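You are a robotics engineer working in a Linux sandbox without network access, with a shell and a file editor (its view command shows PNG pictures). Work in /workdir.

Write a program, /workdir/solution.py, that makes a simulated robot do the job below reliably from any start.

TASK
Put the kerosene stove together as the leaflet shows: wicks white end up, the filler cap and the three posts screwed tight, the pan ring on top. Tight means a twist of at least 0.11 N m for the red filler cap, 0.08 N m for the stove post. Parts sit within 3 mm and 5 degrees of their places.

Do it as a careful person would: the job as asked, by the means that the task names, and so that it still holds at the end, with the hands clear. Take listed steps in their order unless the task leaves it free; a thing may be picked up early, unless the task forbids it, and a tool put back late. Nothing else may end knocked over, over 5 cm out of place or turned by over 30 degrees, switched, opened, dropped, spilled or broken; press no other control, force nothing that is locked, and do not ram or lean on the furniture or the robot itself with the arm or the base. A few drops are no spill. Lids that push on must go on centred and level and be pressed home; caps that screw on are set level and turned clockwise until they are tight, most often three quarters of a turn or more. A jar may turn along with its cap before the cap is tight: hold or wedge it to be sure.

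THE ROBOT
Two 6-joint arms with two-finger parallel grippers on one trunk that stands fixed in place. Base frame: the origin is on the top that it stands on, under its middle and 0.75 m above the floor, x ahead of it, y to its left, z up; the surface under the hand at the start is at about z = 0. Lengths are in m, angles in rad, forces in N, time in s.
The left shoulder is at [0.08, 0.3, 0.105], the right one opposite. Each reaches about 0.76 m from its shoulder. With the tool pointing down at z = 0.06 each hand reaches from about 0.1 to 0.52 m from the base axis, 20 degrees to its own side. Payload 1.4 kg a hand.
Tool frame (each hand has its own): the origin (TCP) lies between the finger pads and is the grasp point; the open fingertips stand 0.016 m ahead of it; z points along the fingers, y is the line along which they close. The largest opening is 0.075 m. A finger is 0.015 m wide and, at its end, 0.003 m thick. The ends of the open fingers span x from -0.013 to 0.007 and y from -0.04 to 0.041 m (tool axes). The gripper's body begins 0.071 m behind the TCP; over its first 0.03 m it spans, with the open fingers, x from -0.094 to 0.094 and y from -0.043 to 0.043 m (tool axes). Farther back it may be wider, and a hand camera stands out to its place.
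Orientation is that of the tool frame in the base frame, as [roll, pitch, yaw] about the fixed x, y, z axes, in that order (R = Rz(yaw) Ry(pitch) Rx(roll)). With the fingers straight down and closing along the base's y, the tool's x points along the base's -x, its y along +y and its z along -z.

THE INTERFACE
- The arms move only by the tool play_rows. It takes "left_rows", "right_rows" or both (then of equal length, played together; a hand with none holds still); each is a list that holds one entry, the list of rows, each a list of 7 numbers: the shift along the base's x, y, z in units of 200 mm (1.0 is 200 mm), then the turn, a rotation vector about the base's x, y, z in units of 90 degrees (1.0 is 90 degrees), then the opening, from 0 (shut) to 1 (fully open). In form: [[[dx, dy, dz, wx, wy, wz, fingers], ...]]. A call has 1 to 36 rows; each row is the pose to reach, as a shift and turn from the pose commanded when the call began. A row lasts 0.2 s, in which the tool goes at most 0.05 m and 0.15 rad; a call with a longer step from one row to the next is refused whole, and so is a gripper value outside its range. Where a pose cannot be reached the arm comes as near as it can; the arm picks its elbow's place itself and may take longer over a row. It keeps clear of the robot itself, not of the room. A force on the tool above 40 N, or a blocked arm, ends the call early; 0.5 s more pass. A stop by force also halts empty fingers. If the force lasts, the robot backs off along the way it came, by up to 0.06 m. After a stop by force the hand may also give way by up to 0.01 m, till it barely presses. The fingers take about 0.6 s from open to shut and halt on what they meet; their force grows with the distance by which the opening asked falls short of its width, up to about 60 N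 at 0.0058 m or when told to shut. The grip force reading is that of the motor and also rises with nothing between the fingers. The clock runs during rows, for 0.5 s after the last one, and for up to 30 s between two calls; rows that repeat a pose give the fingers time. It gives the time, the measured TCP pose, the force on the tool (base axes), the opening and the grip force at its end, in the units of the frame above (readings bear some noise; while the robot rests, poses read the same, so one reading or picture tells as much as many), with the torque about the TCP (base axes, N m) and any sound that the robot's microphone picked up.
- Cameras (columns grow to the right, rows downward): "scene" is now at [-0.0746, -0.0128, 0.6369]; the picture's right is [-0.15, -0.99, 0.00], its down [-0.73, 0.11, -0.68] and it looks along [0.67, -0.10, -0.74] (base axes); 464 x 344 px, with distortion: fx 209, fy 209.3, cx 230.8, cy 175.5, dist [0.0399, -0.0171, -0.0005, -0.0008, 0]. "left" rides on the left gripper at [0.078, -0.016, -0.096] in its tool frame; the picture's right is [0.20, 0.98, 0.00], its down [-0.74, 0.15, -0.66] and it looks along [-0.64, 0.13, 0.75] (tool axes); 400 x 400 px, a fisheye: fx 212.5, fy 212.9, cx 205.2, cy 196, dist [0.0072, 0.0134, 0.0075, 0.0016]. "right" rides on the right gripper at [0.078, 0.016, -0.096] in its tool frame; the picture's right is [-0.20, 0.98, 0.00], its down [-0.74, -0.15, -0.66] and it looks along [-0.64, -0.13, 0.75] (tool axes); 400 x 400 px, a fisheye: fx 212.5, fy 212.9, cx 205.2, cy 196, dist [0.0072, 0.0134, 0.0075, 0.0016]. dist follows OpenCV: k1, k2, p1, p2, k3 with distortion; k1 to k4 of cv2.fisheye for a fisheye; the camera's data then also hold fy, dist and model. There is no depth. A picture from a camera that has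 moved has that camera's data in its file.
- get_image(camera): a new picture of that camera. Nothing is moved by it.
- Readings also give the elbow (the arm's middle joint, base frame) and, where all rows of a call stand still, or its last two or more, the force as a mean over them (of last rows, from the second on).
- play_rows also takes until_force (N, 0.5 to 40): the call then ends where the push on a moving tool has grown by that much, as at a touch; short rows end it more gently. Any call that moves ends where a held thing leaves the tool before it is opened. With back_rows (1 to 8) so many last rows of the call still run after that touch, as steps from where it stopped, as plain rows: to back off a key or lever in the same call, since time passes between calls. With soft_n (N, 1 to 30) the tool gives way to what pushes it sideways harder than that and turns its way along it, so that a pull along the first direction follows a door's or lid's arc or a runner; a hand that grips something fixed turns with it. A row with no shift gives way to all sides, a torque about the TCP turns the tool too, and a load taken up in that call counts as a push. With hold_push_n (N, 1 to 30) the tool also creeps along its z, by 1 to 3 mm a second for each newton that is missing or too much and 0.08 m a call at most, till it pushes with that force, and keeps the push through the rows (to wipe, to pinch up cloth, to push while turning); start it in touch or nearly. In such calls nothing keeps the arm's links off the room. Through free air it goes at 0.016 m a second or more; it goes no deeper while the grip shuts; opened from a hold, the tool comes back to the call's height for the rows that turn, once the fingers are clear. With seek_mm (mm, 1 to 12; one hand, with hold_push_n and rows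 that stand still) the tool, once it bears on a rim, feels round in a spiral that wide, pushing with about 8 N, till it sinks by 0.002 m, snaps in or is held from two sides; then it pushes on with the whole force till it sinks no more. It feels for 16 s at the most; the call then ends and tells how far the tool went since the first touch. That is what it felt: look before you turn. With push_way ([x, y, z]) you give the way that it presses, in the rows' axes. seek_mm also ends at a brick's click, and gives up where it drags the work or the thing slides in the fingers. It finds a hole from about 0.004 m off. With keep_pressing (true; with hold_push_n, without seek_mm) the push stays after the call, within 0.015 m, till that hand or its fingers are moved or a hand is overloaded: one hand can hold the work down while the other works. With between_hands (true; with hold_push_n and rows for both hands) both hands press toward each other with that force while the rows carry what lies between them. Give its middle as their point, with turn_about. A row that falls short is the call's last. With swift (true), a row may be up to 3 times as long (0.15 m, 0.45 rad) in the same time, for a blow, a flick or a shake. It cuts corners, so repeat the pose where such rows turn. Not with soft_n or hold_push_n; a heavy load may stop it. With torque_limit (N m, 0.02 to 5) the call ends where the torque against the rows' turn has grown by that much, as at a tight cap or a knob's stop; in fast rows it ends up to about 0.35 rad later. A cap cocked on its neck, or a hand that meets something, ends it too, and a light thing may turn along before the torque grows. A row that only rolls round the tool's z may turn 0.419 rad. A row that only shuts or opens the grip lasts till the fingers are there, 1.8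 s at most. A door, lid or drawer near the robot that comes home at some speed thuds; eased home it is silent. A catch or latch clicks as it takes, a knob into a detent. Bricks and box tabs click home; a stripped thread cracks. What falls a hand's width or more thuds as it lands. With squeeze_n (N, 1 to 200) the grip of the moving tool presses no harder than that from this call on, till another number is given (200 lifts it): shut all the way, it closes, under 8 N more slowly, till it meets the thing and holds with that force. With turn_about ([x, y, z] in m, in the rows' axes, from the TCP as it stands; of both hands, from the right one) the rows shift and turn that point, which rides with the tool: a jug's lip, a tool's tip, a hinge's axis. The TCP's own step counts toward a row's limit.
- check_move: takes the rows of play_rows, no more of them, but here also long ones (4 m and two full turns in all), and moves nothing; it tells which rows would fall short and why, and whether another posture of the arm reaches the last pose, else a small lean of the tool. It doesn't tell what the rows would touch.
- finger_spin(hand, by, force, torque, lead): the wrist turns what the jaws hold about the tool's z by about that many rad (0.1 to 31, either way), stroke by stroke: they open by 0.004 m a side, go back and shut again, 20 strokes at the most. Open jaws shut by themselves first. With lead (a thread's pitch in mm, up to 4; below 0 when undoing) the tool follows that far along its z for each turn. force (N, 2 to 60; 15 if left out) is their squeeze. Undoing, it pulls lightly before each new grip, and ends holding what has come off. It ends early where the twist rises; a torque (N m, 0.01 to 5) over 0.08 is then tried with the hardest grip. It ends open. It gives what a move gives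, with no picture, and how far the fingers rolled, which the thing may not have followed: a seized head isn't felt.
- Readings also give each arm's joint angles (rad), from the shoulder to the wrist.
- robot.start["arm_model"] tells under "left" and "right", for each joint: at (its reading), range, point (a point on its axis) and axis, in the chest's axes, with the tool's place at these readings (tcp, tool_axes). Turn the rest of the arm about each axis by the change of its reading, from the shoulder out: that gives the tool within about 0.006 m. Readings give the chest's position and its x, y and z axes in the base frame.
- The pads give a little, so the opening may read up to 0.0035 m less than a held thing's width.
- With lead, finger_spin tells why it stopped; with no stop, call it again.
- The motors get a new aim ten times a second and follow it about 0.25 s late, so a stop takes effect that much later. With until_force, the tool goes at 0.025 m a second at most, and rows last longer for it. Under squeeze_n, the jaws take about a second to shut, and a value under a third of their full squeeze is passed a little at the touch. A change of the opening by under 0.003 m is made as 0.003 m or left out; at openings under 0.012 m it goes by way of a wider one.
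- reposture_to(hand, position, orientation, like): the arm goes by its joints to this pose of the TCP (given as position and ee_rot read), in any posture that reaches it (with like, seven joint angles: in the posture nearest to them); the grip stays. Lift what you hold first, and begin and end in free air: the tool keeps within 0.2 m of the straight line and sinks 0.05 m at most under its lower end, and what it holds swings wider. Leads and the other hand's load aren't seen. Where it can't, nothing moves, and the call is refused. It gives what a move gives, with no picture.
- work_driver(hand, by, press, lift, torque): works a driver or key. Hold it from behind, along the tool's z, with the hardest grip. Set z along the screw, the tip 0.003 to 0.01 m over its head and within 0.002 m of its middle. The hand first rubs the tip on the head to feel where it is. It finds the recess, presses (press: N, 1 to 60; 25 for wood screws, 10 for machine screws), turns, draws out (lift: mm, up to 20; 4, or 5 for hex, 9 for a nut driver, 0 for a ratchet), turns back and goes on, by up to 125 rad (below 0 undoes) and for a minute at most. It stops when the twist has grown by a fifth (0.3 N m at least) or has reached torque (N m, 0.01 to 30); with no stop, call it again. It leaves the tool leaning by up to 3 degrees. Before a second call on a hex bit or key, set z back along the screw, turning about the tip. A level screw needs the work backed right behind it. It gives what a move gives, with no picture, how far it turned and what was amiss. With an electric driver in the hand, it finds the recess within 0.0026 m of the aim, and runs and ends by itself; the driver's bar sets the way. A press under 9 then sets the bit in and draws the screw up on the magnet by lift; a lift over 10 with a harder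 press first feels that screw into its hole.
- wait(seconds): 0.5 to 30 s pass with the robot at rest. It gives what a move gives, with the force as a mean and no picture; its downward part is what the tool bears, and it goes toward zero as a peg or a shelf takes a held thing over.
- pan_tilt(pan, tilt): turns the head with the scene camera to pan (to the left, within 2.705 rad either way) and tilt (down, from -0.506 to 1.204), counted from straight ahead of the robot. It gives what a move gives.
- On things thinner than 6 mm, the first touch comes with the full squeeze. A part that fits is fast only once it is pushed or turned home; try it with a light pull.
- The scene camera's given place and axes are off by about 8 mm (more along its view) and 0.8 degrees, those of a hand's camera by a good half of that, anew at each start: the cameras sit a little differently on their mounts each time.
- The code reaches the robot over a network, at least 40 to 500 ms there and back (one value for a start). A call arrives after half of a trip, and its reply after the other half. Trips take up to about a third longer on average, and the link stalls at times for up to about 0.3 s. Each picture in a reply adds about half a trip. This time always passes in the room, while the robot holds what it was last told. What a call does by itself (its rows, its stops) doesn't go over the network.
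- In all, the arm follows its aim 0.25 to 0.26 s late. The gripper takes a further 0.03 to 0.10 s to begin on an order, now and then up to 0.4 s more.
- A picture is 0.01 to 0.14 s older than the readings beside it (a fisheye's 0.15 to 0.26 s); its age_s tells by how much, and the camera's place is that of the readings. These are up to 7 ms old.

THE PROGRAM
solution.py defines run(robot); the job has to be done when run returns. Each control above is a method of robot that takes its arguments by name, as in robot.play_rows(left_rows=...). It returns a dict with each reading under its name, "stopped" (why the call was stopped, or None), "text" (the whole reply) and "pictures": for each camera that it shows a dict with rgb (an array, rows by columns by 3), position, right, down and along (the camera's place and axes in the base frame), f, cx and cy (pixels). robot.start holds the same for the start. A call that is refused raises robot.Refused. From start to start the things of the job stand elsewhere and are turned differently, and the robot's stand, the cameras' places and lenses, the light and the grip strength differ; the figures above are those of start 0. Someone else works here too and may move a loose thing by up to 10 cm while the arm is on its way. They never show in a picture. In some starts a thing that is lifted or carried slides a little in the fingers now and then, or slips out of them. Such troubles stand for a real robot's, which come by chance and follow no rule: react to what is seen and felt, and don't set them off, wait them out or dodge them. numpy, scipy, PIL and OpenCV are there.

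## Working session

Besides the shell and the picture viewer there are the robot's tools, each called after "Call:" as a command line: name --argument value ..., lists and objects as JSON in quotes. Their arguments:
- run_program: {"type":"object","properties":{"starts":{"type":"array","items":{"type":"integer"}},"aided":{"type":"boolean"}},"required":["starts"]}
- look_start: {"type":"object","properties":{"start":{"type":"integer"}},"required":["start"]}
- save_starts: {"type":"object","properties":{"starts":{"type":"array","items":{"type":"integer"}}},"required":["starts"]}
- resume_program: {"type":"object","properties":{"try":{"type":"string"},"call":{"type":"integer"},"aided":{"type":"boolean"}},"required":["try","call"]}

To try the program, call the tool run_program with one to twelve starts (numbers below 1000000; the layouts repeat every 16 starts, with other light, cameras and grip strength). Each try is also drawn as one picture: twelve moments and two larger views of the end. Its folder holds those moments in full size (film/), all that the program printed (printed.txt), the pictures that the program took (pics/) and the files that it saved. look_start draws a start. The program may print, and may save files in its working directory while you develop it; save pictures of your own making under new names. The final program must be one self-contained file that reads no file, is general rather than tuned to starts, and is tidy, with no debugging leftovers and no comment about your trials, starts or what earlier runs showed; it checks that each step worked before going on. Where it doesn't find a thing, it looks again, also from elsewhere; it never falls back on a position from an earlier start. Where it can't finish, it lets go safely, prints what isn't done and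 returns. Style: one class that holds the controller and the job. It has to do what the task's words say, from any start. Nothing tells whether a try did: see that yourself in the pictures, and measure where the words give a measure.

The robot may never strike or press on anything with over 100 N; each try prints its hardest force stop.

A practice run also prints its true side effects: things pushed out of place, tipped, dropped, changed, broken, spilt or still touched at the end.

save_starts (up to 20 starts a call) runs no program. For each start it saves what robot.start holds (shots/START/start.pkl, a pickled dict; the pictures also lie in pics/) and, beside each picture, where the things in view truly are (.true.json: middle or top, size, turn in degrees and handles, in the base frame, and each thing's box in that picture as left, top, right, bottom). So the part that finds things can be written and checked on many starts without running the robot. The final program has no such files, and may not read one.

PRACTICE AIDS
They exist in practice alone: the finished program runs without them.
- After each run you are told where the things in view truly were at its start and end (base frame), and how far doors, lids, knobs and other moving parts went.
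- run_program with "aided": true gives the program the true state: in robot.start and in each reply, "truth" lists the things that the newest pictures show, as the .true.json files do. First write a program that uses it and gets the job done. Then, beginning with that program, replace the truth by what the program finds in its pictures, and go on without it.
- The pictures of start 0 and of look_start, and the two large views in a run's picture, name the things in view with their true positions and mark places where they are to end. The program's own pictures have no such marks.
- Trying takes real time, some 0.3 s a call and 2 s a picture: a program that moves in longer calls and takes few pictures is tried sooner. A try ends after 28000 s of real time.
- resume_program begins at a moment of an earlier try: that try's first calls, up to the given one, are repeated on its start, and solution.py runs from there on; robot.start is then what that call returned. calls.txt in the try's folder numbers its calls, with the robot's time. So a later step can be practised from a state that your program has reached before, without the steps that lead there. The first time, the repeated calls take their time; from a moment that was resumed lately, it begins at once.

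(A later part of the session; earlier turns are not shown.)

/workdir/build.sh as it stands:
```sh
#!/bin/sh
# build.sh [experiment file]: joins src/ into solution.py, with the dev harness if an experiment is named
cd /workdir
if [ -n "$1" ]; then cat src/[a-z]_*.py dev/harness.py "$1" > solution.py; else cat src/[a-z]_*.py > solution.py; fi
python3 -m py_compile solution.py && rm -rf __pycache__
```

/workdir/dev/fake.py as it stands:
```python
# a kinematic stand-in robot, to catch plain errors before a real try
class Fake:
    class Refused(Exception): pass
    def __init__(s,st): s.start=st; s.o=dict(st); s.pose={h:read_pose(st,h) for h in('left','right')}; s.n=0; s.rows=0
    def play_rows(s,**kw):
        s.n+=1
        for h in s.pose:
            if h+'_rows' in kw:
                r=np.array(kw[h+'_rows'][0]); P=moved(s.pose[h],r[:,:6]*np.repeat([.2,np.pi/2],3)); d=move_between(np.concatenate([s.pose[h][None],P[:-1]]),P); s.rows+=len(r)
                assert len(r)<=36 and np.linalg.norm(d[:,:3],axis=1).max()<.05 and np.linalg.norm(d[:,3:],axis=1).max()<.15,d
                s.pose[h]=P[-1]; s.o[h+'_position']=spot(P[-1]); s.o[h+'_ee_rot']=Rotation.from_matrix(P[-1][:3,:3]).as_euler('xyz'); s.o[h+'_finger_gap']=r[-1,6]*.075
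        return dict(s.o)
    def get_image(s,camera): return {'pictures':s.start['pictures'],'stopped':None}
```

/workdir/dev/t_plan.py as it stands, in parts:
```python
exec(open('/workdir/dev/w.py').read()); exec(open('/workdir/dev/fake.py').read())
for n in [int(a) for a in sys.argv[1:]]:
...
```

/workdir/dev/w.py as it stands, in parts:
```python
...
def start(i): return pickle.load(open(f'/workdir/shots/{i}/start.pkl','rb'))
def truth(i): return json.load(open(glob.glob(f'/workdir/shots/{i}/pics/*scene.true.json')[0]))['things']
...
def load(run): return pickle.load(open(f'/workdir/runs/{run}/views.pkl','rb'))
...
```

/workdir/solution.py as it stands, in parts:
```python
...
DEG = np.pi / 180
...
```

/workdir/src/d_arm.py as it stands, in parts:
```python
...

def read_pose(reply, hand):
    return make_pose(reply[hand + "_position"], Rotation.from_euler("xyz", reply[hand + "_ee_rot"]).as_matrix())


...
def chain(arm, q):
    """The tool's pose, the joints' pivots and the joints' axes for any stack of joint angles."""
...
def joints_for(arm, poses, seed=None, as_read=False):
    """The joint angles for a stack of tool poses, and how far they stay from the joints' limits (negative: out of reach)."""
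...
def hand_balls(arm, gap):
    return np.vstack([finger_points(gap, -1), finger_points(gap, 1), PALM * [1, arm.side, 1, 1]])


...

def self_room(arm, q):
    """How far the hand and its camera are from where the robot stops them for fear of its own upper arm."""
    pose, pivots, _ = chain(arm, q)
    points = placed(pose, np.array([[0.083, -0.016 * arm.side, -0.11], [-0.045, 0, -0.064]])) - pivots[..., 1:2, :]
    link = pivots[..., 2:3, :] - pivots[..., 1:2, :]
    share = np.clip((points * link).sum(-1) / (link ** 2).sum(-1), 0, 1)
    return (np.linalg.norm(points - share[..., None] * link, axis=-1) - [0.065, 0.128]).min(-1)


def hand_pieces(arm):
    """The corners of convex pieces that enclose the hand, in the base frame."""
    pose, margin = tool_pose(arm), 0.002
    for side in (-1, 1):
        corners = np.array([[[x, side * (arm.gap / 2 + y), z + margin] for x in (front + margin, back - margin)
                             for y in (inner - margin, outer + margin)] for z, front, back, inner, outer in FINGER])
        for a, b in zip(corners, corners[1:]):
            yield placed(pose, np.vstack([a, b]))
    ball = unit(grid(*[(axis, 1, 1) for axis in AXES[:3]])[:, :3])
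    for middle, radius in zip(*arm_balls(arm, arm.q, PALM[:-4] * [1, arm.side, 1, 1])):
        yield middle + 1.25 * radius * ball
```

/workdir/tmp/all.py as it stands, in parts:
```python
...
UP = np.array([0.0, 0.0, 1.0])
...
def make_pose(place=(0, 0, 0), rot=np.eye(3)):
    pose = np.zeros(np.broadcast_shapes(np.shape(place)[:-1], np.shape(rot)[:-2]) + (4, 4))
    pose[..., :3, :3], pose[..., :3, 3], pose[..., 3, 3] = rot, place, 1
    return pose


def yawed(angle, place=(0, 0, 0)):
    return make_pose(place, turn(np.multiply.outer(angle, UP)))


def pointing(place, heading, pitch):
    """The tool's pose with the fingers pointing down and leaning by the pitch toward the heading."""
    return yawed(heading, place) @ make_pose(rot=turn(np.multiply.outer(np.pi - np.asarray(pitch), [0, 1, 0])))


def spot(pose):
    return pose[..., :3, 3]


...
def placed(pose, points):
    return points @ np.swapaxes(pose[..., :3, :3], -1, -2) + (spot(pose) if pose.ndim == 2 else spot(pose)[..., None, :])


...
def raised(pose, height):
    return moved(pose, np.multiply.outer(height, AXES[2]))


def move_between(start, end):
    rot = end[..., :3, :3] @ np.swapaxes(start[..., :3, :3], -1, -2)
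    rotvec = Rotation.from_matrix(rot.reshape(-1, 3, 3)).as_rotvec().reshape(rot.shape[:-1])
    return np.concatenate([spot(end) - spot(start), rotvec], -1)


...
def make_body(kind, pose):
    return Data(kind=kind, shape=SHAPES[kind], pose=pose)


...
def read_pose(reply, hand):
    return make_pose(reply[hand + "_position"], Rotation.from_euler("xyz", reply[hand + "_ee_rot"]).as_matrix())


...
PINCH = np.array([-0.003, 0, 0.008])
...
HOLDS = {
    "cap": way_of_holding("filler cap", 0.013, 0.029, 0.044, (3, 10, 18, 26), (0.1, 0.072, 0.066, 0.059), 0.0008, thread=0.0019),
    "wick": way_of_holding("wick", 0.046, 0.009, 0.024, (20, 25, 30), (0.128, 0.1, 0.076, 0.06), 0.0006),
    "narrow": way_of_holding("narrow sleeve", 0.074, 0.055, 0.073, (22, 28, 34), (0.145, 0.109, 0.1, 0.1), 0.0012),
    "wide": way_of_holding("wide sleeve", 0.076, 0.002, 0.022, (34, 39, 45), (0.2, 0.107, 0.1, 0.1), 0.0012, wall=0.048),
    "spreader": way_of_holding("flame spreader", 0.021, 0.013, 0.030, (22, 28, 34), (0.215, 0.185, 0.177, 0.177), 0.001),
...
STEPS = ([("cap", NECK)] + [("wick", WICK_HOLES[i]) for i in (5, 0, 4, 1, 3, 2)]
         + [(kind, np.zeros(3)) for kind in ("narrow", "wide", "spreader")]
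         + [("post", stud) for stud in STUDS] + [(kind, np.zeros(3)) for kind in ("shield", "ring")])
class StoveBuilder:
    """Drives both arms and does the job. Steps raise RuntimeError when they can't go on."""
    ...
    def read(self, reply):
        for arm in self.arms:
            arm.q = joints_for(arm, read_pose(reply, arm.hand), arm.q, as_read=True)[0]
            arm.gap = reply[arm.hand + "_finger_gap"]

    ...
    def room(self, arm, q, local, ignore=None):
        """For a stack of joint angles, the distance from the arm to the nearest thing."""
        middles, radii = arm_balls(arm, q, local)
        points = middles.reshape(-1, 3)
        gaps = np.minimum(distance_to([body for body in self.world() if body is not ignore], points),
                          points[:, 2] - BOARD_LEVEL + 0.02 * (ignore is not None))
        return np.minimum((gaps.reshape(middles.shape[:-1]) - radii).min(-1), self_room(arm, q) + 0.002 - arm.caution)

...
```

```bash
cd /workdir && ls runs/008_start5 runs/008_start5/film; python3 -c "
import pickle
s=pickle.load(open('shots/11/start.pkl','rb'))
print([k for k in s]); print(s['text'][:3000])"
```

```text
runs/008_start5:
calls.txt
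cp_capon.pkl
cp_learnt.pkl
film
film.png
log.pkl
log.txt
pics
printed.txt
solution.py
views.pkl

runs/008_start5/film:
00_0s.png
01_23s.png
02_38s.png
03_62s.png
04_88s.png
05_109s.png
06_126s.png
07_151s.png
08_181s.png
09_224s.png
10_254s.png
11_297s.png
['stopped', 'text', 'time_s', 'left_position', 'left_ee_rot', 'left_ft_force', 'left_moment', 'left_finger_gap', 'left_grasp_force', 'left_joint angles', 'left_elbow', 'right_position', 'right_ee_rot', 'right_ft_force', 'right_moment', 'right_finger_gap', 'right_grasp_force', 'right_joint angles', 'right_elbow', 'chest position', 'chest axes', 'head pan, tilt', 'pictures', 'arm_model']
time_s: 0.0
left_position: [0.3879, 0.2201, 0.113]
left_ee_rot: [-3.129, -0.014, 3.135]
left_ft_force: [1.5, -0.3, -0.8]
left_moment: [-0.02, -0.02, 0.02]
left_finger_gap: 0.075
left_grasp_force: 0.0
left_joint angles: [0.206, 0.435, 0.0, 1.344, 1.374, 1.557, 0.199]
left_elbow: [0.1881, 0.273, 0.3453]
right_position: [0.3984, -0.2939, 0.1215]
right_ee_rot: [3.13, -0.017, 3.136]
right_ft_force: [0.8, 0.1, 0.1]
right_moment: [0.04, 0.0, 0.01]
right_finger_gap: 0.075
right_grasp_force: 0.0
right_joint angles: [0.01, 0.45, 0.0, 1.286, 1.421, 1.559, 0.016]
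right_elbow: [0.195, -0.2989, 0.3428]
chest position: [0.0001, -0.0001, 0.1049]
chest axes: [[1.0, 0.0, 0.0], [0.0, 1.0, 0.0], [0.0, 0.0, 1.0]]
head pan, tilt: [0.012, 0.918]
```

View /workdir/runs/008_start5/film.png

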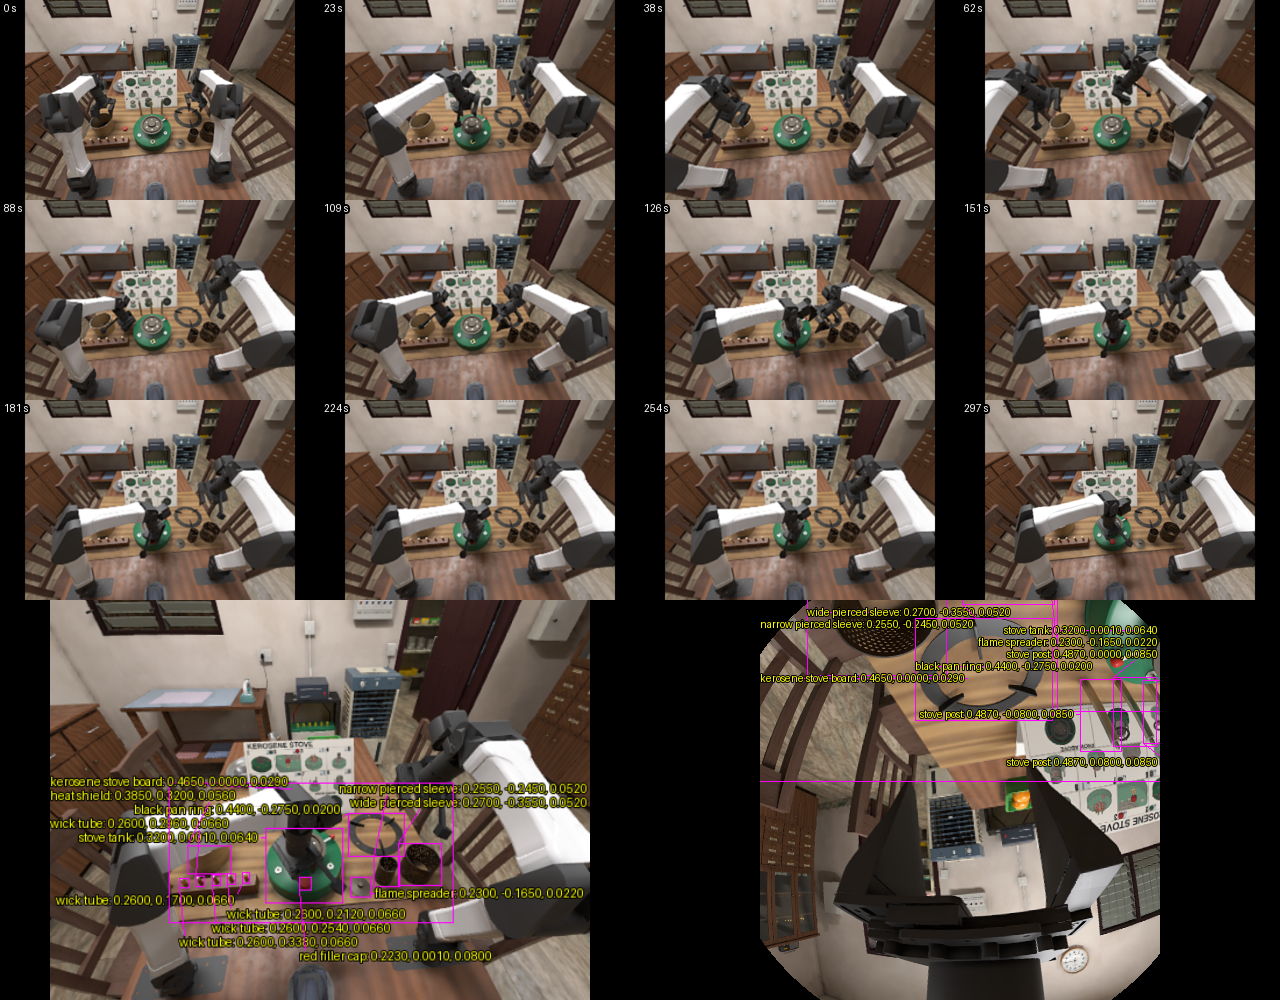

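```bash
cd /workdir && cat > dev/x3.py <<'E'
def experiment(robot):
    b = StoveBuilder(robot); arm = b.arms[0]; now = read_pose(robot.start, 'left'); out = []
    for pitch in (10, 26, 40):
        for az in (0, -25, 25, -50):
            for z in (.08, .13, .2):
              for y in (0, .06):
                P = np.array([pointing([x, y, z], az*DEG, pitch*DEG) for x in np.linspace(.26, .05, 36)])
                m = move_between(now, P) / np.repeat([.2, np.pi / 2], 3)
                try: o = robot.robot.check_move(left_rows=[np.c_[m, np.ones(36)].tolist()])
                except robot.Refused as e: o = str(e)
                out.append((pitch, az, z, y, P, o))
    pickle.dump(out, open('cm.pkl', 'wb'))
E
./build.sh dev/x3.py; python3 -c "
import pickle
o=pickle.load(open('runs/009_start1/cm.pkl','rb')); print(o[10][-1])"
```

```text
{'stopped': None, 'text': 'every row is in reach', 'every row is in reach': '', 'truth': [{'name': 'stove tank', 'centre': [0.32, 0.0, 0.064], 'size': [0.236, 0.236, 0.109], 'yaw': -90.0, 'tilt': 0, 'foot_top_z': [0.009, 0.118]}, {'name': 'wick tube', 'centre': [0.26, 0.17, 0.066], 'size': [0.01, 0.01, 0.06], 'yaw': -90.0, 'tilt': 0, 'foot_top_z': [0.036, 0.096]}, {'name': 'wick tube', 'centre': [0.26, 0.212, 0.066], 'size': [0.01, 0.01, 0.06], 'yaw': -90.0, 'tilt': 0, 'foot_top_z': [0.036, 0.096]}, {'name': 'wick tube', 'centre': [0.26, 0.38, 0.066], 'size': [0.01, 0.01, 0.06], 'yaw': -90.0, 'tilt': 0, 'foot_top_z': [0.036, 0.096]}, {'name': 'wick tube', 'centre': [0.26, 0.254, 0.066], 'size': [0.01, 0.01, 0.06], 'yaw': -90.0, 'tilt': 0, 'foot_top_z': [0.036, 0.096]}, {'name': 'wick tube', 'centre': [0.26, 0.296, 0.066], 'size': [0.01, 0.01, 0.06], 'yaw': -90.0, 'tilt': 0, 'foot_top_z': [0.036, 0.096]}, {'name': 'wide pierced sleeve',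 'centre': [0.27, -0.355, 0.052], 'size': [0.099, 0.099, 0.085], 'yaw': 0.0, 'tilt': 0, 'foot_top_z': [0.009, 0.094]}, {'name': 'wick tube', 'centre': [0.26, 0.338, 0.066], 'size': [0.01, 0.01, 0.06], 'yaw': -90.0, 'tilt': 0, 'foot_top_z': [0.036, 0.096]}, {'name': 'narrow pierced sleeve', 'centre': [0.255, -0.245, 0.052], 'size': [0.057, 0.057, 0.085], 'yaw': 0.0, 'tilt': 0, 'foot_top_z': [0.009, 0.094]}, {'name': 'black pan ring', 'centre': [0.44, -0.275, 0.02], 'size': [0.208, 0.208, 0.022], 'yaw': -90.0, 'tilt': 0, 'foot_top_z': [0.009, 0.031]}, {'name': 'heat shield', 'centre': [0.385, 0.32, 0.056], 'size': [0.124, 0.124, 0.094], 'yaw': 0.0, 'tilt': 0, 'foot_top_z': [0.009, 0.103]}, {'name': 'flame spreader', 'centre': [0.23, -0.165, 0.022], 'size': [0.062, 0.062, 0.025], 'yaw': 0.0, 'tilt': 0, 'foot_top_z': [0.009, 0.034]}, {'name': 'red filler cap', 'centre': [0.365, 0.185, 0.017], 'size': [0.03, 0.03, 0.016], 'yaw': 0.0, 'tilt': 0, 'foot_top_z': [0.009, 0.025]}, {'name': 'stove post', 'centre': [0.487, 0.08, 0.085], 'size': [0.015, 0.017, 0.152], 'yaw': -90.0, 'tilt': 0, 'foot_top_z': [0.009, 0.161]}, {'name': 'stove post', 'centre': [0.487, 0.0, 0.085], 'size': [0.015, 0.017, 0.152], 'yaw': -90.0, 'tilt': 0, 'foot_top_z': [0.009, 0.161]}, {'name': 'stove post', 'centre': [0.487, -0.08, 0.085], 'size': [0.015, 0.017, 0.152], 'yaw': -90.0, 'tilt': 0, 'foot_top_z': [0.009, 0.161]}], 'pictures': {}}
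```

Call:
run_program --starts '[1]' --aided true

```text
start 1: the program ran to its end; ended at 30 s after 72 calls; force stops 0; side effects: none; picture: runs/010_start1/film.png
truly, at the start (base frame, m): stove tank middle [0.32, 0.0, 0.064], turned -90.0 degrees; wick tube middle [0.26, 0.17, 0.066], turned -90.0 degrees; wick tube middle [0.26, 0.212, 0.066], turned -90.0 degrees; wick tube middle [0.26, 0.38, 0.066], turned -90.0 degrees; wick tube middle [0.26, 0.254, 0.066], turned -90.0 degrees; wick tube middle [0.26, 0.296, 0.066], turned -90.0 degrees; wide pierced sleeve middle [0.27, -0.355, 0.052], turned 0.0 degrees; wick tube middle [0.26, 0.338, 0.066], turned -90.0 degrees; narrow pierced sleeve middle [0.255, -0.245, 0.052], turned 0.0 degrees; black pan ring middle [0.44, -0.275, 0.02], turned -90.0 degrees; heat shield middle [0.385, 0.32, 0.056], turned 0.0 degrees; flame spreader middle [0.23, -0.165, 0.022], turned 0.0 degrees; red filler cap middle [0.365, 0.185, 0.017], turned 0.0 degrees; stove post middle [0.487, 0.08, 0.085], turned -90.0 degrees; stove post middle [0.487, 0.0, 0.085], turned -90.0 degrees; stove post middle [0.487, -0.08, 0.085], turned -90.0 degrees
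truly, at the end (base frame, m): stove tank middle [0.32, 0.0, 0.064], turned -90.0 degrees; wick tube middle [0.26, 0.17, 0.066], turned -90.0 degrees; wick tube middle [0.26, 0.212, 0.066], turned -90.0 degrees; wick tube middle [0.26, 0.38, 0.066], turned -90.0 degrees; wick tube middle [0.26, 0.254, 0.066], turned -90.0 degrees; wick tube middle [0.26, 0.296, 0.066], turned -90.0 degrees; wide pierced sleeve middle [0.27, -0.355, 0.052], turned 0.0 degrees; wick tube middle [0.26, 0.338, 0.066], turned -90.0 degrees; narrow pierced sleeve middle [0.255, -0.245, 0.052], turned 0.0 degrees; black pan ring middle [0.44, -0.275, 0.02], turned -90.0 degrees; heat shield middle [0.385, 0.32, 0.056], turned 0.0 degrees; flame spreader middle [0.23, -0.165, 0.022], turned 0.0 degrees; red filler cap middle [0.365, 0.185, 0.017], turned 0.0 degrees; stove post middle [0.487, 0.08, 0.085], turned -90.0 degrees; stove post middle [0.487, 0.0, 0.085], turned -90.0 degrees; stove post middle [0.487, -0.08, 0.085], turned -90.0 degrees
calls 0 pics 0 real 74 cpu 1
```

```bash
cd /workdir && cat > /tmp/c.py <<'E'
exec(open('/workdir/dev/w.py').read())
import re
for pitch,az,z,y,P,o in pickle.load(open('runs/010_start1/cm.pkl','rb')):
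    t=o if isinstance(o,str) else o['text']
    if 'every row' in t: print(pitch,az,z,y,'ok'); continue
    k=int(re.search(r'\d+',t).group())-1; cam=placed(P[k],np.array([.083,-.016,-.11]))
    print(pitch,az,z,y,'x %.3f'%spot(P[k])[0],'cam',cam.round(3),'r %.3f'%np.hypot(*cam[:2]),t[:110].replace('\n',' '))
E
python3 /tmp/c.py | cut -c1-170 | awk 'NR%1==0' | head -80
```

```text
10 0 0.08 0 x 0.104 cam [ 0.003 -0.016  0.174] r 0.016 left hand would fall short: row 27, 28, 29, 30, 31, 32, 33, 34, 35, 36 (row 27: the arm would meet the robot's
10 0 0.08 0.06 ok
10 0 0.13 0 x 0.086 cam [-0.015 -0.016  0.224] r 0.022 left hand would fall short: row 30, 31, 32, 33, 34, 35, 36 (row 30: the arm would meet the robot's body; short
10 0 0.13 0.06 ok
10 0 0.2 0 x 0.260 cam [ 0.159 -0.016  0.294] r 0.160 left hand would fall short: row 1, 2, 3, 4, 5, 6, 7, 8, 9, 10, 11, 12, 13, 14, 15, 16, 17, 18, 19, 20, 21, 22,
10 0 0.2 0.06 x 0.194 cam [0.093 0.044 0.294] r 0.103 left hand would fall short: row 12, 13, 14, 15, 16, 17, 18, 19, 20, 21, 22, 23, 24, 25, 26, 27, 28, 29, 30, 31
10 -25 0.08 0 x 0.092 cam [-0.006  0.028  0.174] r 0.029 left hand would fall short: row 29, 30, 31, 32, 33, 34, 35, 36 (row 29: the arm would meet the robot's body; s
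10 -25 0.08 0.06 x 0.050 cam [-0.048  0.088  0.174] r 0.100 left hand would fall short: row 36 (row 36: the arm would meet the robot's body; short by 0.003 m and 0.0 rad;
10 -25 0.13 0 x 0.074 cam [-0.024  0.028  0.224] r 0.037 left hand would fall short: row 32, 33, 34, 35, 36 (row 32: the arm would meet the robot's body; short by 0.00
10 -25 0.13 0.06 ok
10 -25 0.2 0 x 0.260 cam [0.162 0.028 0.294] r 0.164 left hand would fall short: row 1, 2, 3, 4, 5, 6, 7, 26, 28, 29, 30, 31, 32, 33, 34, 35, 36 (row 1: joint 4 at
10 -25 0.2 0.06 x 0.074 cam [-0.024  0.088  0.294] r 0.091 left hand would fall short: row 32, 33, 34, 35, 36 (row 32: joint 4 at its end (1 is at the shoulder); short b
10 25 0.08 0 ok
10 25 0.08 0.06 x 0.092 cam [0.007 0.003 0.174] r 0.008 left hand would fall short: row 29, 30, 31, 32, 33, 34, 35, 36 (row 29: the arm would meet the robot's body; s
10 25 0.13 0 ok
10 25 0.13 0.06 x 0.074 cam [-0.011  0.003  0.224] r 0.011 left hand would fall short: row 32, 33, 34, 35, 36 (row 32: the arm would meet the robot's body; short by 0.00
10 25 0.2 0 x 0.260 cam [ 0.175 -0.057  0.294] r 0.184 left hand would fall short: row 1, 2, 3, 4, 5, 6, 7, 8, 9, 10, 11, 12, 13, 14, 15, 16, 17, 18, 19, 20, 21, 22,
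10 25 0.2 0.06 x 0.260 cam [0.175 0.003 0.294] r 0.175 left hand would fall short: row 1, 2, 3, 4, 5, 6, 7, 8, 9, 10, 11, 12, 13, 14, 15, 16, 17, 18, 19, 20, 21, 22,
10 -50 0.08 0 x 0.062 cam [-0.015  0.067  0.174] r 0.069 left hand would fall short: row 34, 35, 36 (row 34: the arm would meet the robot's body; short by 0.003 m and 
10 -50 0.08 0.06 x 0.050 cam [-0.027  0.127  0.174] r 0.130 left hand would fall short: row 36 (row 36: the arm would meet the robot's body; short by 0.003 m and 0.0 rad;
10 -50 0.13 0 ok
10 -50 0.13 0.06 ok
10 -50 0.2 0 x 0.260 cam [0.183 0.067 0.294] r 0.195 left hand would fall short: row 1 (row 1: joint 4 at its end (1 is at the shoulder); short by 0.008 m and 0.01
10 -50 0.2 0.06 ok
26 0 0.08 0 x 0.140 cam [ 0.017 -0.016  0.142] r 0.023 left hand would fall short: row 21, 22, 23, 24, 25, 26, 27, 28, 29, 30, 31, 32, 33, 34, 35, 36 (row 21: the ar
26 0 0.08 0.06 ok
26 0 0.13 0 x 0.116 cam [-0.007 -0.016  0.192] r 0.017 left hand would fall short: row 25, 26, 27, 28, 29, 30, 31, 32, 33, 34, 35, 36 (row 25: the arm would meet the
26 0 0.13 0.06 ok
26 0 0.2 0 x 0.146 cam [ 0.023 -0.016  0.262] r 0.028 left hand would fall short: row 20, 21, 22, 23, 24, 25, 26, 27, 28, 29, 30, 31, 32, 33, 34, 35, 36 (row 20: jo
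26 0 0.2 0.06 x 0.134 cam [0.011 0.044 0.262] r 0.045 left hand would fall short: row 22, 23, 24, 25, 26, 27, 28, 29, 30, 31, 32, 33, 34, 35, 36 (row 22: joint 4 at
26 -25 0.08 0 x 0.050 cam [-0.068  0.037  0.142] r 0.078 left hand would fall short: row 36 (row 36: the arm would meet the robot's body; short by 0.004 m and 0.0 rad;
26 -25 0.08 0.06 x 0.056 cam [-0.062  0.097  0.142] r 0.116 left hand would fall short: row 35, 36 (row 35: the arm would meet the robot's body; short by 0.003 m and 0.0 
26 -25 0.13 0 ok
26 -25 0.13 0.06 ok
26 -25 0.2 0 ok
26 -25 0.2 0.06 ok
26 25 0.08 0 x 0.080 cam [-0.025 -0.066  0.142] r 0.071 left hand would fall short: row 31, 32, 33, 34, 35, 36 (row 31: joint 6 at its end (1 is at the shoulder); sho
26 25 0.08 0.06 x 0.122 cam [ 0.017 -0.006  0.142] r 0.019 left hand would fall short: row 24, 25, 26, 27, 28, 29, 30, 31, 32, 33, 34, 35, 36 (row 24: the arm would meet
26 25 0.13 0 x 0.098 cam [-0.007 -0.066  0.192] r 0.067 left hand would fall short: row 28, 29, 30, 31, 32, 33, 34, 35, 36 (row 28: joint 4 at its end (1 is at the sh
26 25 0.13 0.06 x 0.104 cam [-0.001 -0.006  0.192] r 0.006 left hand would fall short: row 27, 28, 29, 30, 31, 32, 33, 34, 35, 36 (row 27: the arm would meet the robot's
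26 25 0.2 0 x 0.260 cam [ 0.155 -0.066  0.262] r 0.169 left hand would fall short: row 1, 2, 3, 4, 5, 6, 7, 8, 9, 10, 11, 12, 13, 14, 15, 16, 17, 18, 19, 20, 21, 22,
26 25 0.2 0.06 x 0.260 cam [ 0.155 -0.006  0.262] r 0.156 left hand would fall short: row 1, 2, 3, 4, 5, 6, 7, 8, 9, 10, 11, 12, 13, 14, 15, 16, 17, 18, 19, 20, 21, 22,
26 -50 0.08 0 x 0.068 cam [-0.023  0.084  0.142] r 0.087 left hand would fall short: row 33, 34, 35, 36 (row 33: the arm would meet the robot's body; short by 0.005 m 
26 -50 0.08 0.06 ok
26 -50 0.13 0 ok
26 -50 0.13 0.06 ok
26 -50 0.2 0 ok
26 -50 0.2 0.06 ok
40 0 0.08 0 x 0.164 cam [ 0.03  -0.016  0.111] r 0.034 left hand would fall short: row 17, 18, 19, 20, 21, 22, 23, 24, 25, 26, 27, 28, 29, 30, 31, 32, 33, 34, 35, 36
40 0 0.08 0.06 x 0.086 cam [-0.048  0.044  0.111] r 0.065 left hand would fall short: row 30, 31, 32, 33, 34, 35, 36 (row 30: the arm would meet the robot's body; short
40 0 0.13 0 x 0.140 cam [ 0.006 -0.016  0.161] r 0.017 left hand would fall short: row 21, 22, 23, 24, 25, 26, 27, 28, 29, 30, 31, 32, 33, 34, 35, 36 (row 21: the ar
40 0 0.13 0.06 x 0.074 cam [-0.06   0.044  0.161] r 0.075 left hand would fall short: row 32, 33, 34, 35, 36 (row 32: the arm would meet the robot's body; short by 0.00
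40 0 0.2 0 x 0.140 cam [ 0.006 -0.016  0.231] r 0.017 left hand would fall short: row 21, 22, 23, 24, 25, 26, 27, 28, 29, 30, 31, 32, 33, 34, 35, 36 (row 21: joint 
40 0 0.2 0.06 x 0.140 cam [0.006 0.044 0.231] r 0.044 left hand would fall short: row 21, 22, 23, 24, 25, 26, 27, 28, 29, 30, 31, 32, 33, 34, 35, 36 (row 21: joint 
40 -25 0.08 0 x 0.062 cam [-0.066  0.042  0.111] r 0.079 left hand would fall short: row 34, 35, 36 (row 34: the arm would meet the robot's body; short by 0.009 m and 
40 -25 0.08 0.06 x 0.074 cam [-0.054  0.102  0.111] r 0.116 left hand would fall short: row 32, 33, 34, 35, 36 (row 32: the arm would meet the robot's body; short by 0.00
40 -25 0.13 0 x 0.050 cam [-0.078  0.042  0.161] r 0.089 left hand would fall short: row 36 (row 36: the arm would meet the robot's body; short by 0.007 m and 0.0 rad;
40 -25 0.13 0.06 x 0.062 cam [-0.066  0.102  0.161] r 0.122 left hand would fall short: row 34, 35, 36 (row 34: the arm would meet the robot's body; short by 0.007 m and 
40 -25 0.2 0 ok
40 -25 0.2 0.06 ok
40 25 0.08 0 x 0.134 cam [ 0.019 -0.071  0.111] r 0.074 left hand would fall short: row 22, 23, 24, 25, 26, 27, 28, 29, 30, 31, 32, 33, 34, 35, 36 (row 22: joint 6 at
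40 25 0.08 0.06 x 0.146 cam [ 0.031 -0.011  0.111] r 0.033 left hand would fall short: row 20, 21, 22, 23, 24, 25, 26, 27, 28, 29, 30, 31, 32, 33, 34, 35, 36 (row 20: th
40 25 0.13 0 x 0.182 cam [ 0.067 -0.071  0.161] r 0.098 left hand would fall short: row 14, 15, 16, 17, 18, 19, 20, 21, 22, 23, 24, 25, 26, 27, 28, 29, 30, 31, 32, 33
40 25 0.13 0.06 x 0.152 cam [ 0.037 -0.011  0.161] r 0.039 left hand would fall short: row 19, 20, 21, 22, 23, 24, 25, 26, 27, 28, 29, 30, 31, 32, 33, 34, 35, 36 (row 19
40 25 0.2 0 x 0.260 cam [ 0.145 -0.071  0.231] r 0.162 left hand would fall short: row 1, 2, 3, 4, 5, 6, 7, 8, 9, 10, 11, 12, 13, 14, 15, 16, 17, 18, 19, 20, 21, 22,
40 25 0.2 0.06 x 0.260 cam [ 0.145 -0.011  0.231] r 0.145 left hand would fall short: row 1, 2, 3, 4, 5, 6, 7, 8, 9, 10, 11, 12, 13, 14, 15, 16, 17, 18, 19, 20, 21, 22,
40 -50 0.08 0 x 0.080 cam [-0.019  0.093  0.111] r 0.094 left hand would fall short: row 31, 32, 33, 34, 35, 36 (row 31: the arm would meet the robot's body; short by 
40 -50 0.08 0.06 ok
40 -50 0.13 0 x 0.062 cam [-0.037  0.093  0.161] r 0.100 left hand would fall short: row 34, 35, 36 (row 34: the arm would meet the robot's body; short by 0.008 m and 
40 -50 0.13 0.06 ok
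40 -50 0.2 0 ok
40 -50 0.2 0.06 ok
```

```bash
cd /workdir && python3 - <<'E'
import re
p='src/d_arm.py'; s=open(p).read()
old=s[s.index('def self_room'):s.index('def hand_pieces')]
new='''def self_room(arm, q):
    """How far the hand and its camera are from where the robot stops them for fear of its upper arm or its trunk."""
    pose, pivots, _ = chain(arm, q)
    points, gaps = placed(pose, np.array([[0.083, -0.016 * arm.side, -0.11], [-0.045, 0, -0.064]])), []
    for foot, top, radii in ((pivots[..., 1:2, :], pivots[..., 2:3, :], [0.065, 0.128]), (*TRUNK, [0.05, 0.09])):
        share = np.clip(((points - foot) * (top - foot)).sum(-1) / ((top - foot) ** 2).sum(-1), 0, 1)
        gaps.append(np.linalg.norm(points - foot - share[..., None] * (top - foot), axis=-1) - radii)
    return np.minimum(*gaps).min(-1)


'''
s=s.replace(old,new).replace('''

def read_pose''','''
TRUNK = np.array([[0.005, 0, 0.06], [-0.09, 0, 0.3]])


def read_pose''',1).replace(']])\n\nTRUNK',']])\nTRUNK')
open(p,'w').write(s)
E
cat > /tmp/c.py <<'E'
exec(open('/workdir/dev/w.py').read()); exec(open('/workdir/dev/fake.py').read())
for n in (1,11,0):
    b=StoveBuilder(Fake(start(n))); T=truth(n); tk=[t for t in T if t['name']=='stove tank'][0]['centre']; b.tank=make_body('tank',make_pose([*tk[:2],.009]))
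    b.fitted=[make_body(k,b.tank.pose@make_pose(p*[1,1,0]+HOLDS[k].seat*UP)) for k,p in STEPS[:-2]]
    print('layout',n,tk)
    hold=HOLDS['shield']; H=np.arange(-90,1,10); arm=b.arms[0]
    print('                      ',' '.join('%11d'%h for h in H))
    for side in (-1,1):
      for pitch in (42,50,58):
        grip=pointing([0,side*hold.wall,hold.height],0,pitch*DEG)@make_pose(-PINCH)
        P=b.tank.pose@yawed(H*DEG)@grip
        q,m=joints_for(arm,raised(P[:,None],np.array([.1,.16,.22]))); r=b.room(arm,q,hand_balls(arm,.01))
        print('side',side,'pitch %2d'%pitch,'     ',' '.join('%3.0f/%3.0f/%3.0f'%(x[0]*1000,x[1]*1000,np.clip(y*100,-99,99)) for x,y in zip(r,m.min(1))))
E
python3 /tmp/c.py
```

```text
layout 1 [0.32, 0.0, 0.064]
                               -90         -80         -70         -60         -50         -40         -30         -20         -10           0
side -1 pitch 42         3/ 51/  7   3/ 51/ 18   3/ 51/ 24   3/ 43/ 26   3/ 35/ 24   3/ 29/ 17   3/ 27/  3   3/ 30/-99  -1/ 37/-99   3/ 45/-99
side -1 pitch 50         3/ 51/ 29   3/ 51/ 42   3/ 51/ 49   3/ 43/ 52   3/ 35/ 51   3/ 29/ 46   3/ 27/ 37   3/ 31/ 21  -2/ 37/-99  -1/ 44/-99
side -1 pitch 58         2/ 51/ 51   2/ 51/ 65   2/ 51/ 73   2/ 43/ 76   2/ 34/ 76   2/ 29/ 72   2/ 28/ 64   2/ 32/ 50  -1/ 36/ 28  -8/ 41/-99
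side 1 pitch 42         3/ 27/-99   3/ 29/-99   3/ 35/ -2   3/ 43/ 15   3/ 51/ 23   3/ 51/ 26   3/ 51/ 25   3/ 51/ 19   3/ 51/  9   3/ 45/ -7
side 1 pitch 50         3/ 27/-99   3/ 29/ 17   3/ 35/ 34   3/ 43/ 45   3/ 51/ 50   3/ 51/ 52   3/ 51/ 50   3/ 51/ 44   3/ 51/ 32  -1/ 44/ 14
side 1 pitch 58         2/ 28/ 23   2/ 29/ 47   2/ 34/ 61   2/ 43/ 71   2/ 43/ 75   2/ 41/ 76   2/ 46/ 74   2/ 51/ 67   2/ 48/ 54  -8/ 41/ 33
layout 11 [0.27, 0.0, 0.064]
                               -90         -80         -70         -60         -50         -40         -30         -20         -10           0
side -1 pitch 42         3/ 51/ 15   3/ 51/ 23   3/ 51/ 27   3/ 43/ 27   3/ 35/ 23   3/ 29/ 16   3/ 27/  2   3/ 30/-99  -1/ 37/-99   3/ 45/-99
side -1 pitch 50         3/ 51/ 36   3/ 51/ 45   3/ 51/ 50   3/ 43/ 51   3/ 35/ 48   3/ 29/ 41   3/ 27/ 30   3/ 31/ 13  -2/ 37/-21  -1/ 44/-99
side -1 pitch 58         2/ 51/ 57   2/ 51/ 67   2/ 51/ 72   2/ 43/ 74   2/ 34/ 71   2/ 29/ 65   2/ 28/ 55   2/ 32/ 38  -1/ 36/ 13  -8/ 41/-99
side 1 pitch 42         3/ 27/-99   3/ 29/  2   3/ 35/ 16   3/ 43/ 23   3/ 51/ 27   3/ 51/ 27   3/ 51/ 23   3/ 51/ 15   3/ 51/  2   3/ 45/-16
side 1 pitch 50         3/ 27/ 13   3/ 29/ 30   3/ 35/ 41   3/ 43/ 48   3/ 51/ 51   3/ 51/ 50   3/ 51/ 45   3/ 51/ 36   3/ 51/ 21  -1/ 44/ -2
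side 1 pitch 58         2/ 28/ 38   2/ 29/ 55   2/ 34/ 65   2/ 43/ 71   2/ 43/ 74   2/ 41/ 72   2/ 46/ 67   2/ 51/ 57   2/ 48/ 39  -8/ 41/ 12
layout 0 [0.32, -0.05, 0.064]
                               -90         -80         -70         -60         -50         -40         -30         -20         -10           0
side -1 pitch 42         3/ 51/  6   3/ 51/ 15   3/ 51/ 19   3/ 43/ 18   3/ 35/  9   3/ 29/-99   3/ 27/-99   3/ 30/-99  -1/ 33/-99   3/ 25/-99
side -1 pitch 50         3/ 51/ 34   3/ 51/ 45   3/ 51/ 50   3/ 43/ 51   3/ 35/ 47   3/ 29/ 39   3/ 27/ 22   3/ 31/-99  -2/ 37/-99  -1/ 36/-99
side -1 pitch 58         2/ 51/ 60   2/ 51/ 71   2/ 51/ 76   2/ 43/ 78   2/ 34/ 75   2/ 29/ 69   2/ 28/ 57   2/ 32/ 37  -1/ 36/-99  -8/ 41/-99
side 1 pitch 42         3/ 27/-99   3/ 29/-99   3/ 35/-99   3/ 43/ -2   3/ 51/ 16   3/ 51/ 19   3/ 51/ 17   3/ 51/  9   3/ 51/ -6   3/ 45/-99
side 1 pitch 50         3/ 27/-99   3/ 29/ 11   3/ 35/ 35   3/ 43/ 45   3/ 51/ 50   3/ 51/ 51   3/ 51/ 47   3/ 51/ 38   3/ 51/ 23  -1/ 44/ -0
side 1 pitch 58         2/ 28/ 28   2/ 29/ 52   2/ 34/ 66   2/ 43/ 74   2/ 43/ 77   2/ 41/ 77   2/ 46/ 73   2/ 51/ 64   2/ 48/ 48  -8/ 41/ 23
```

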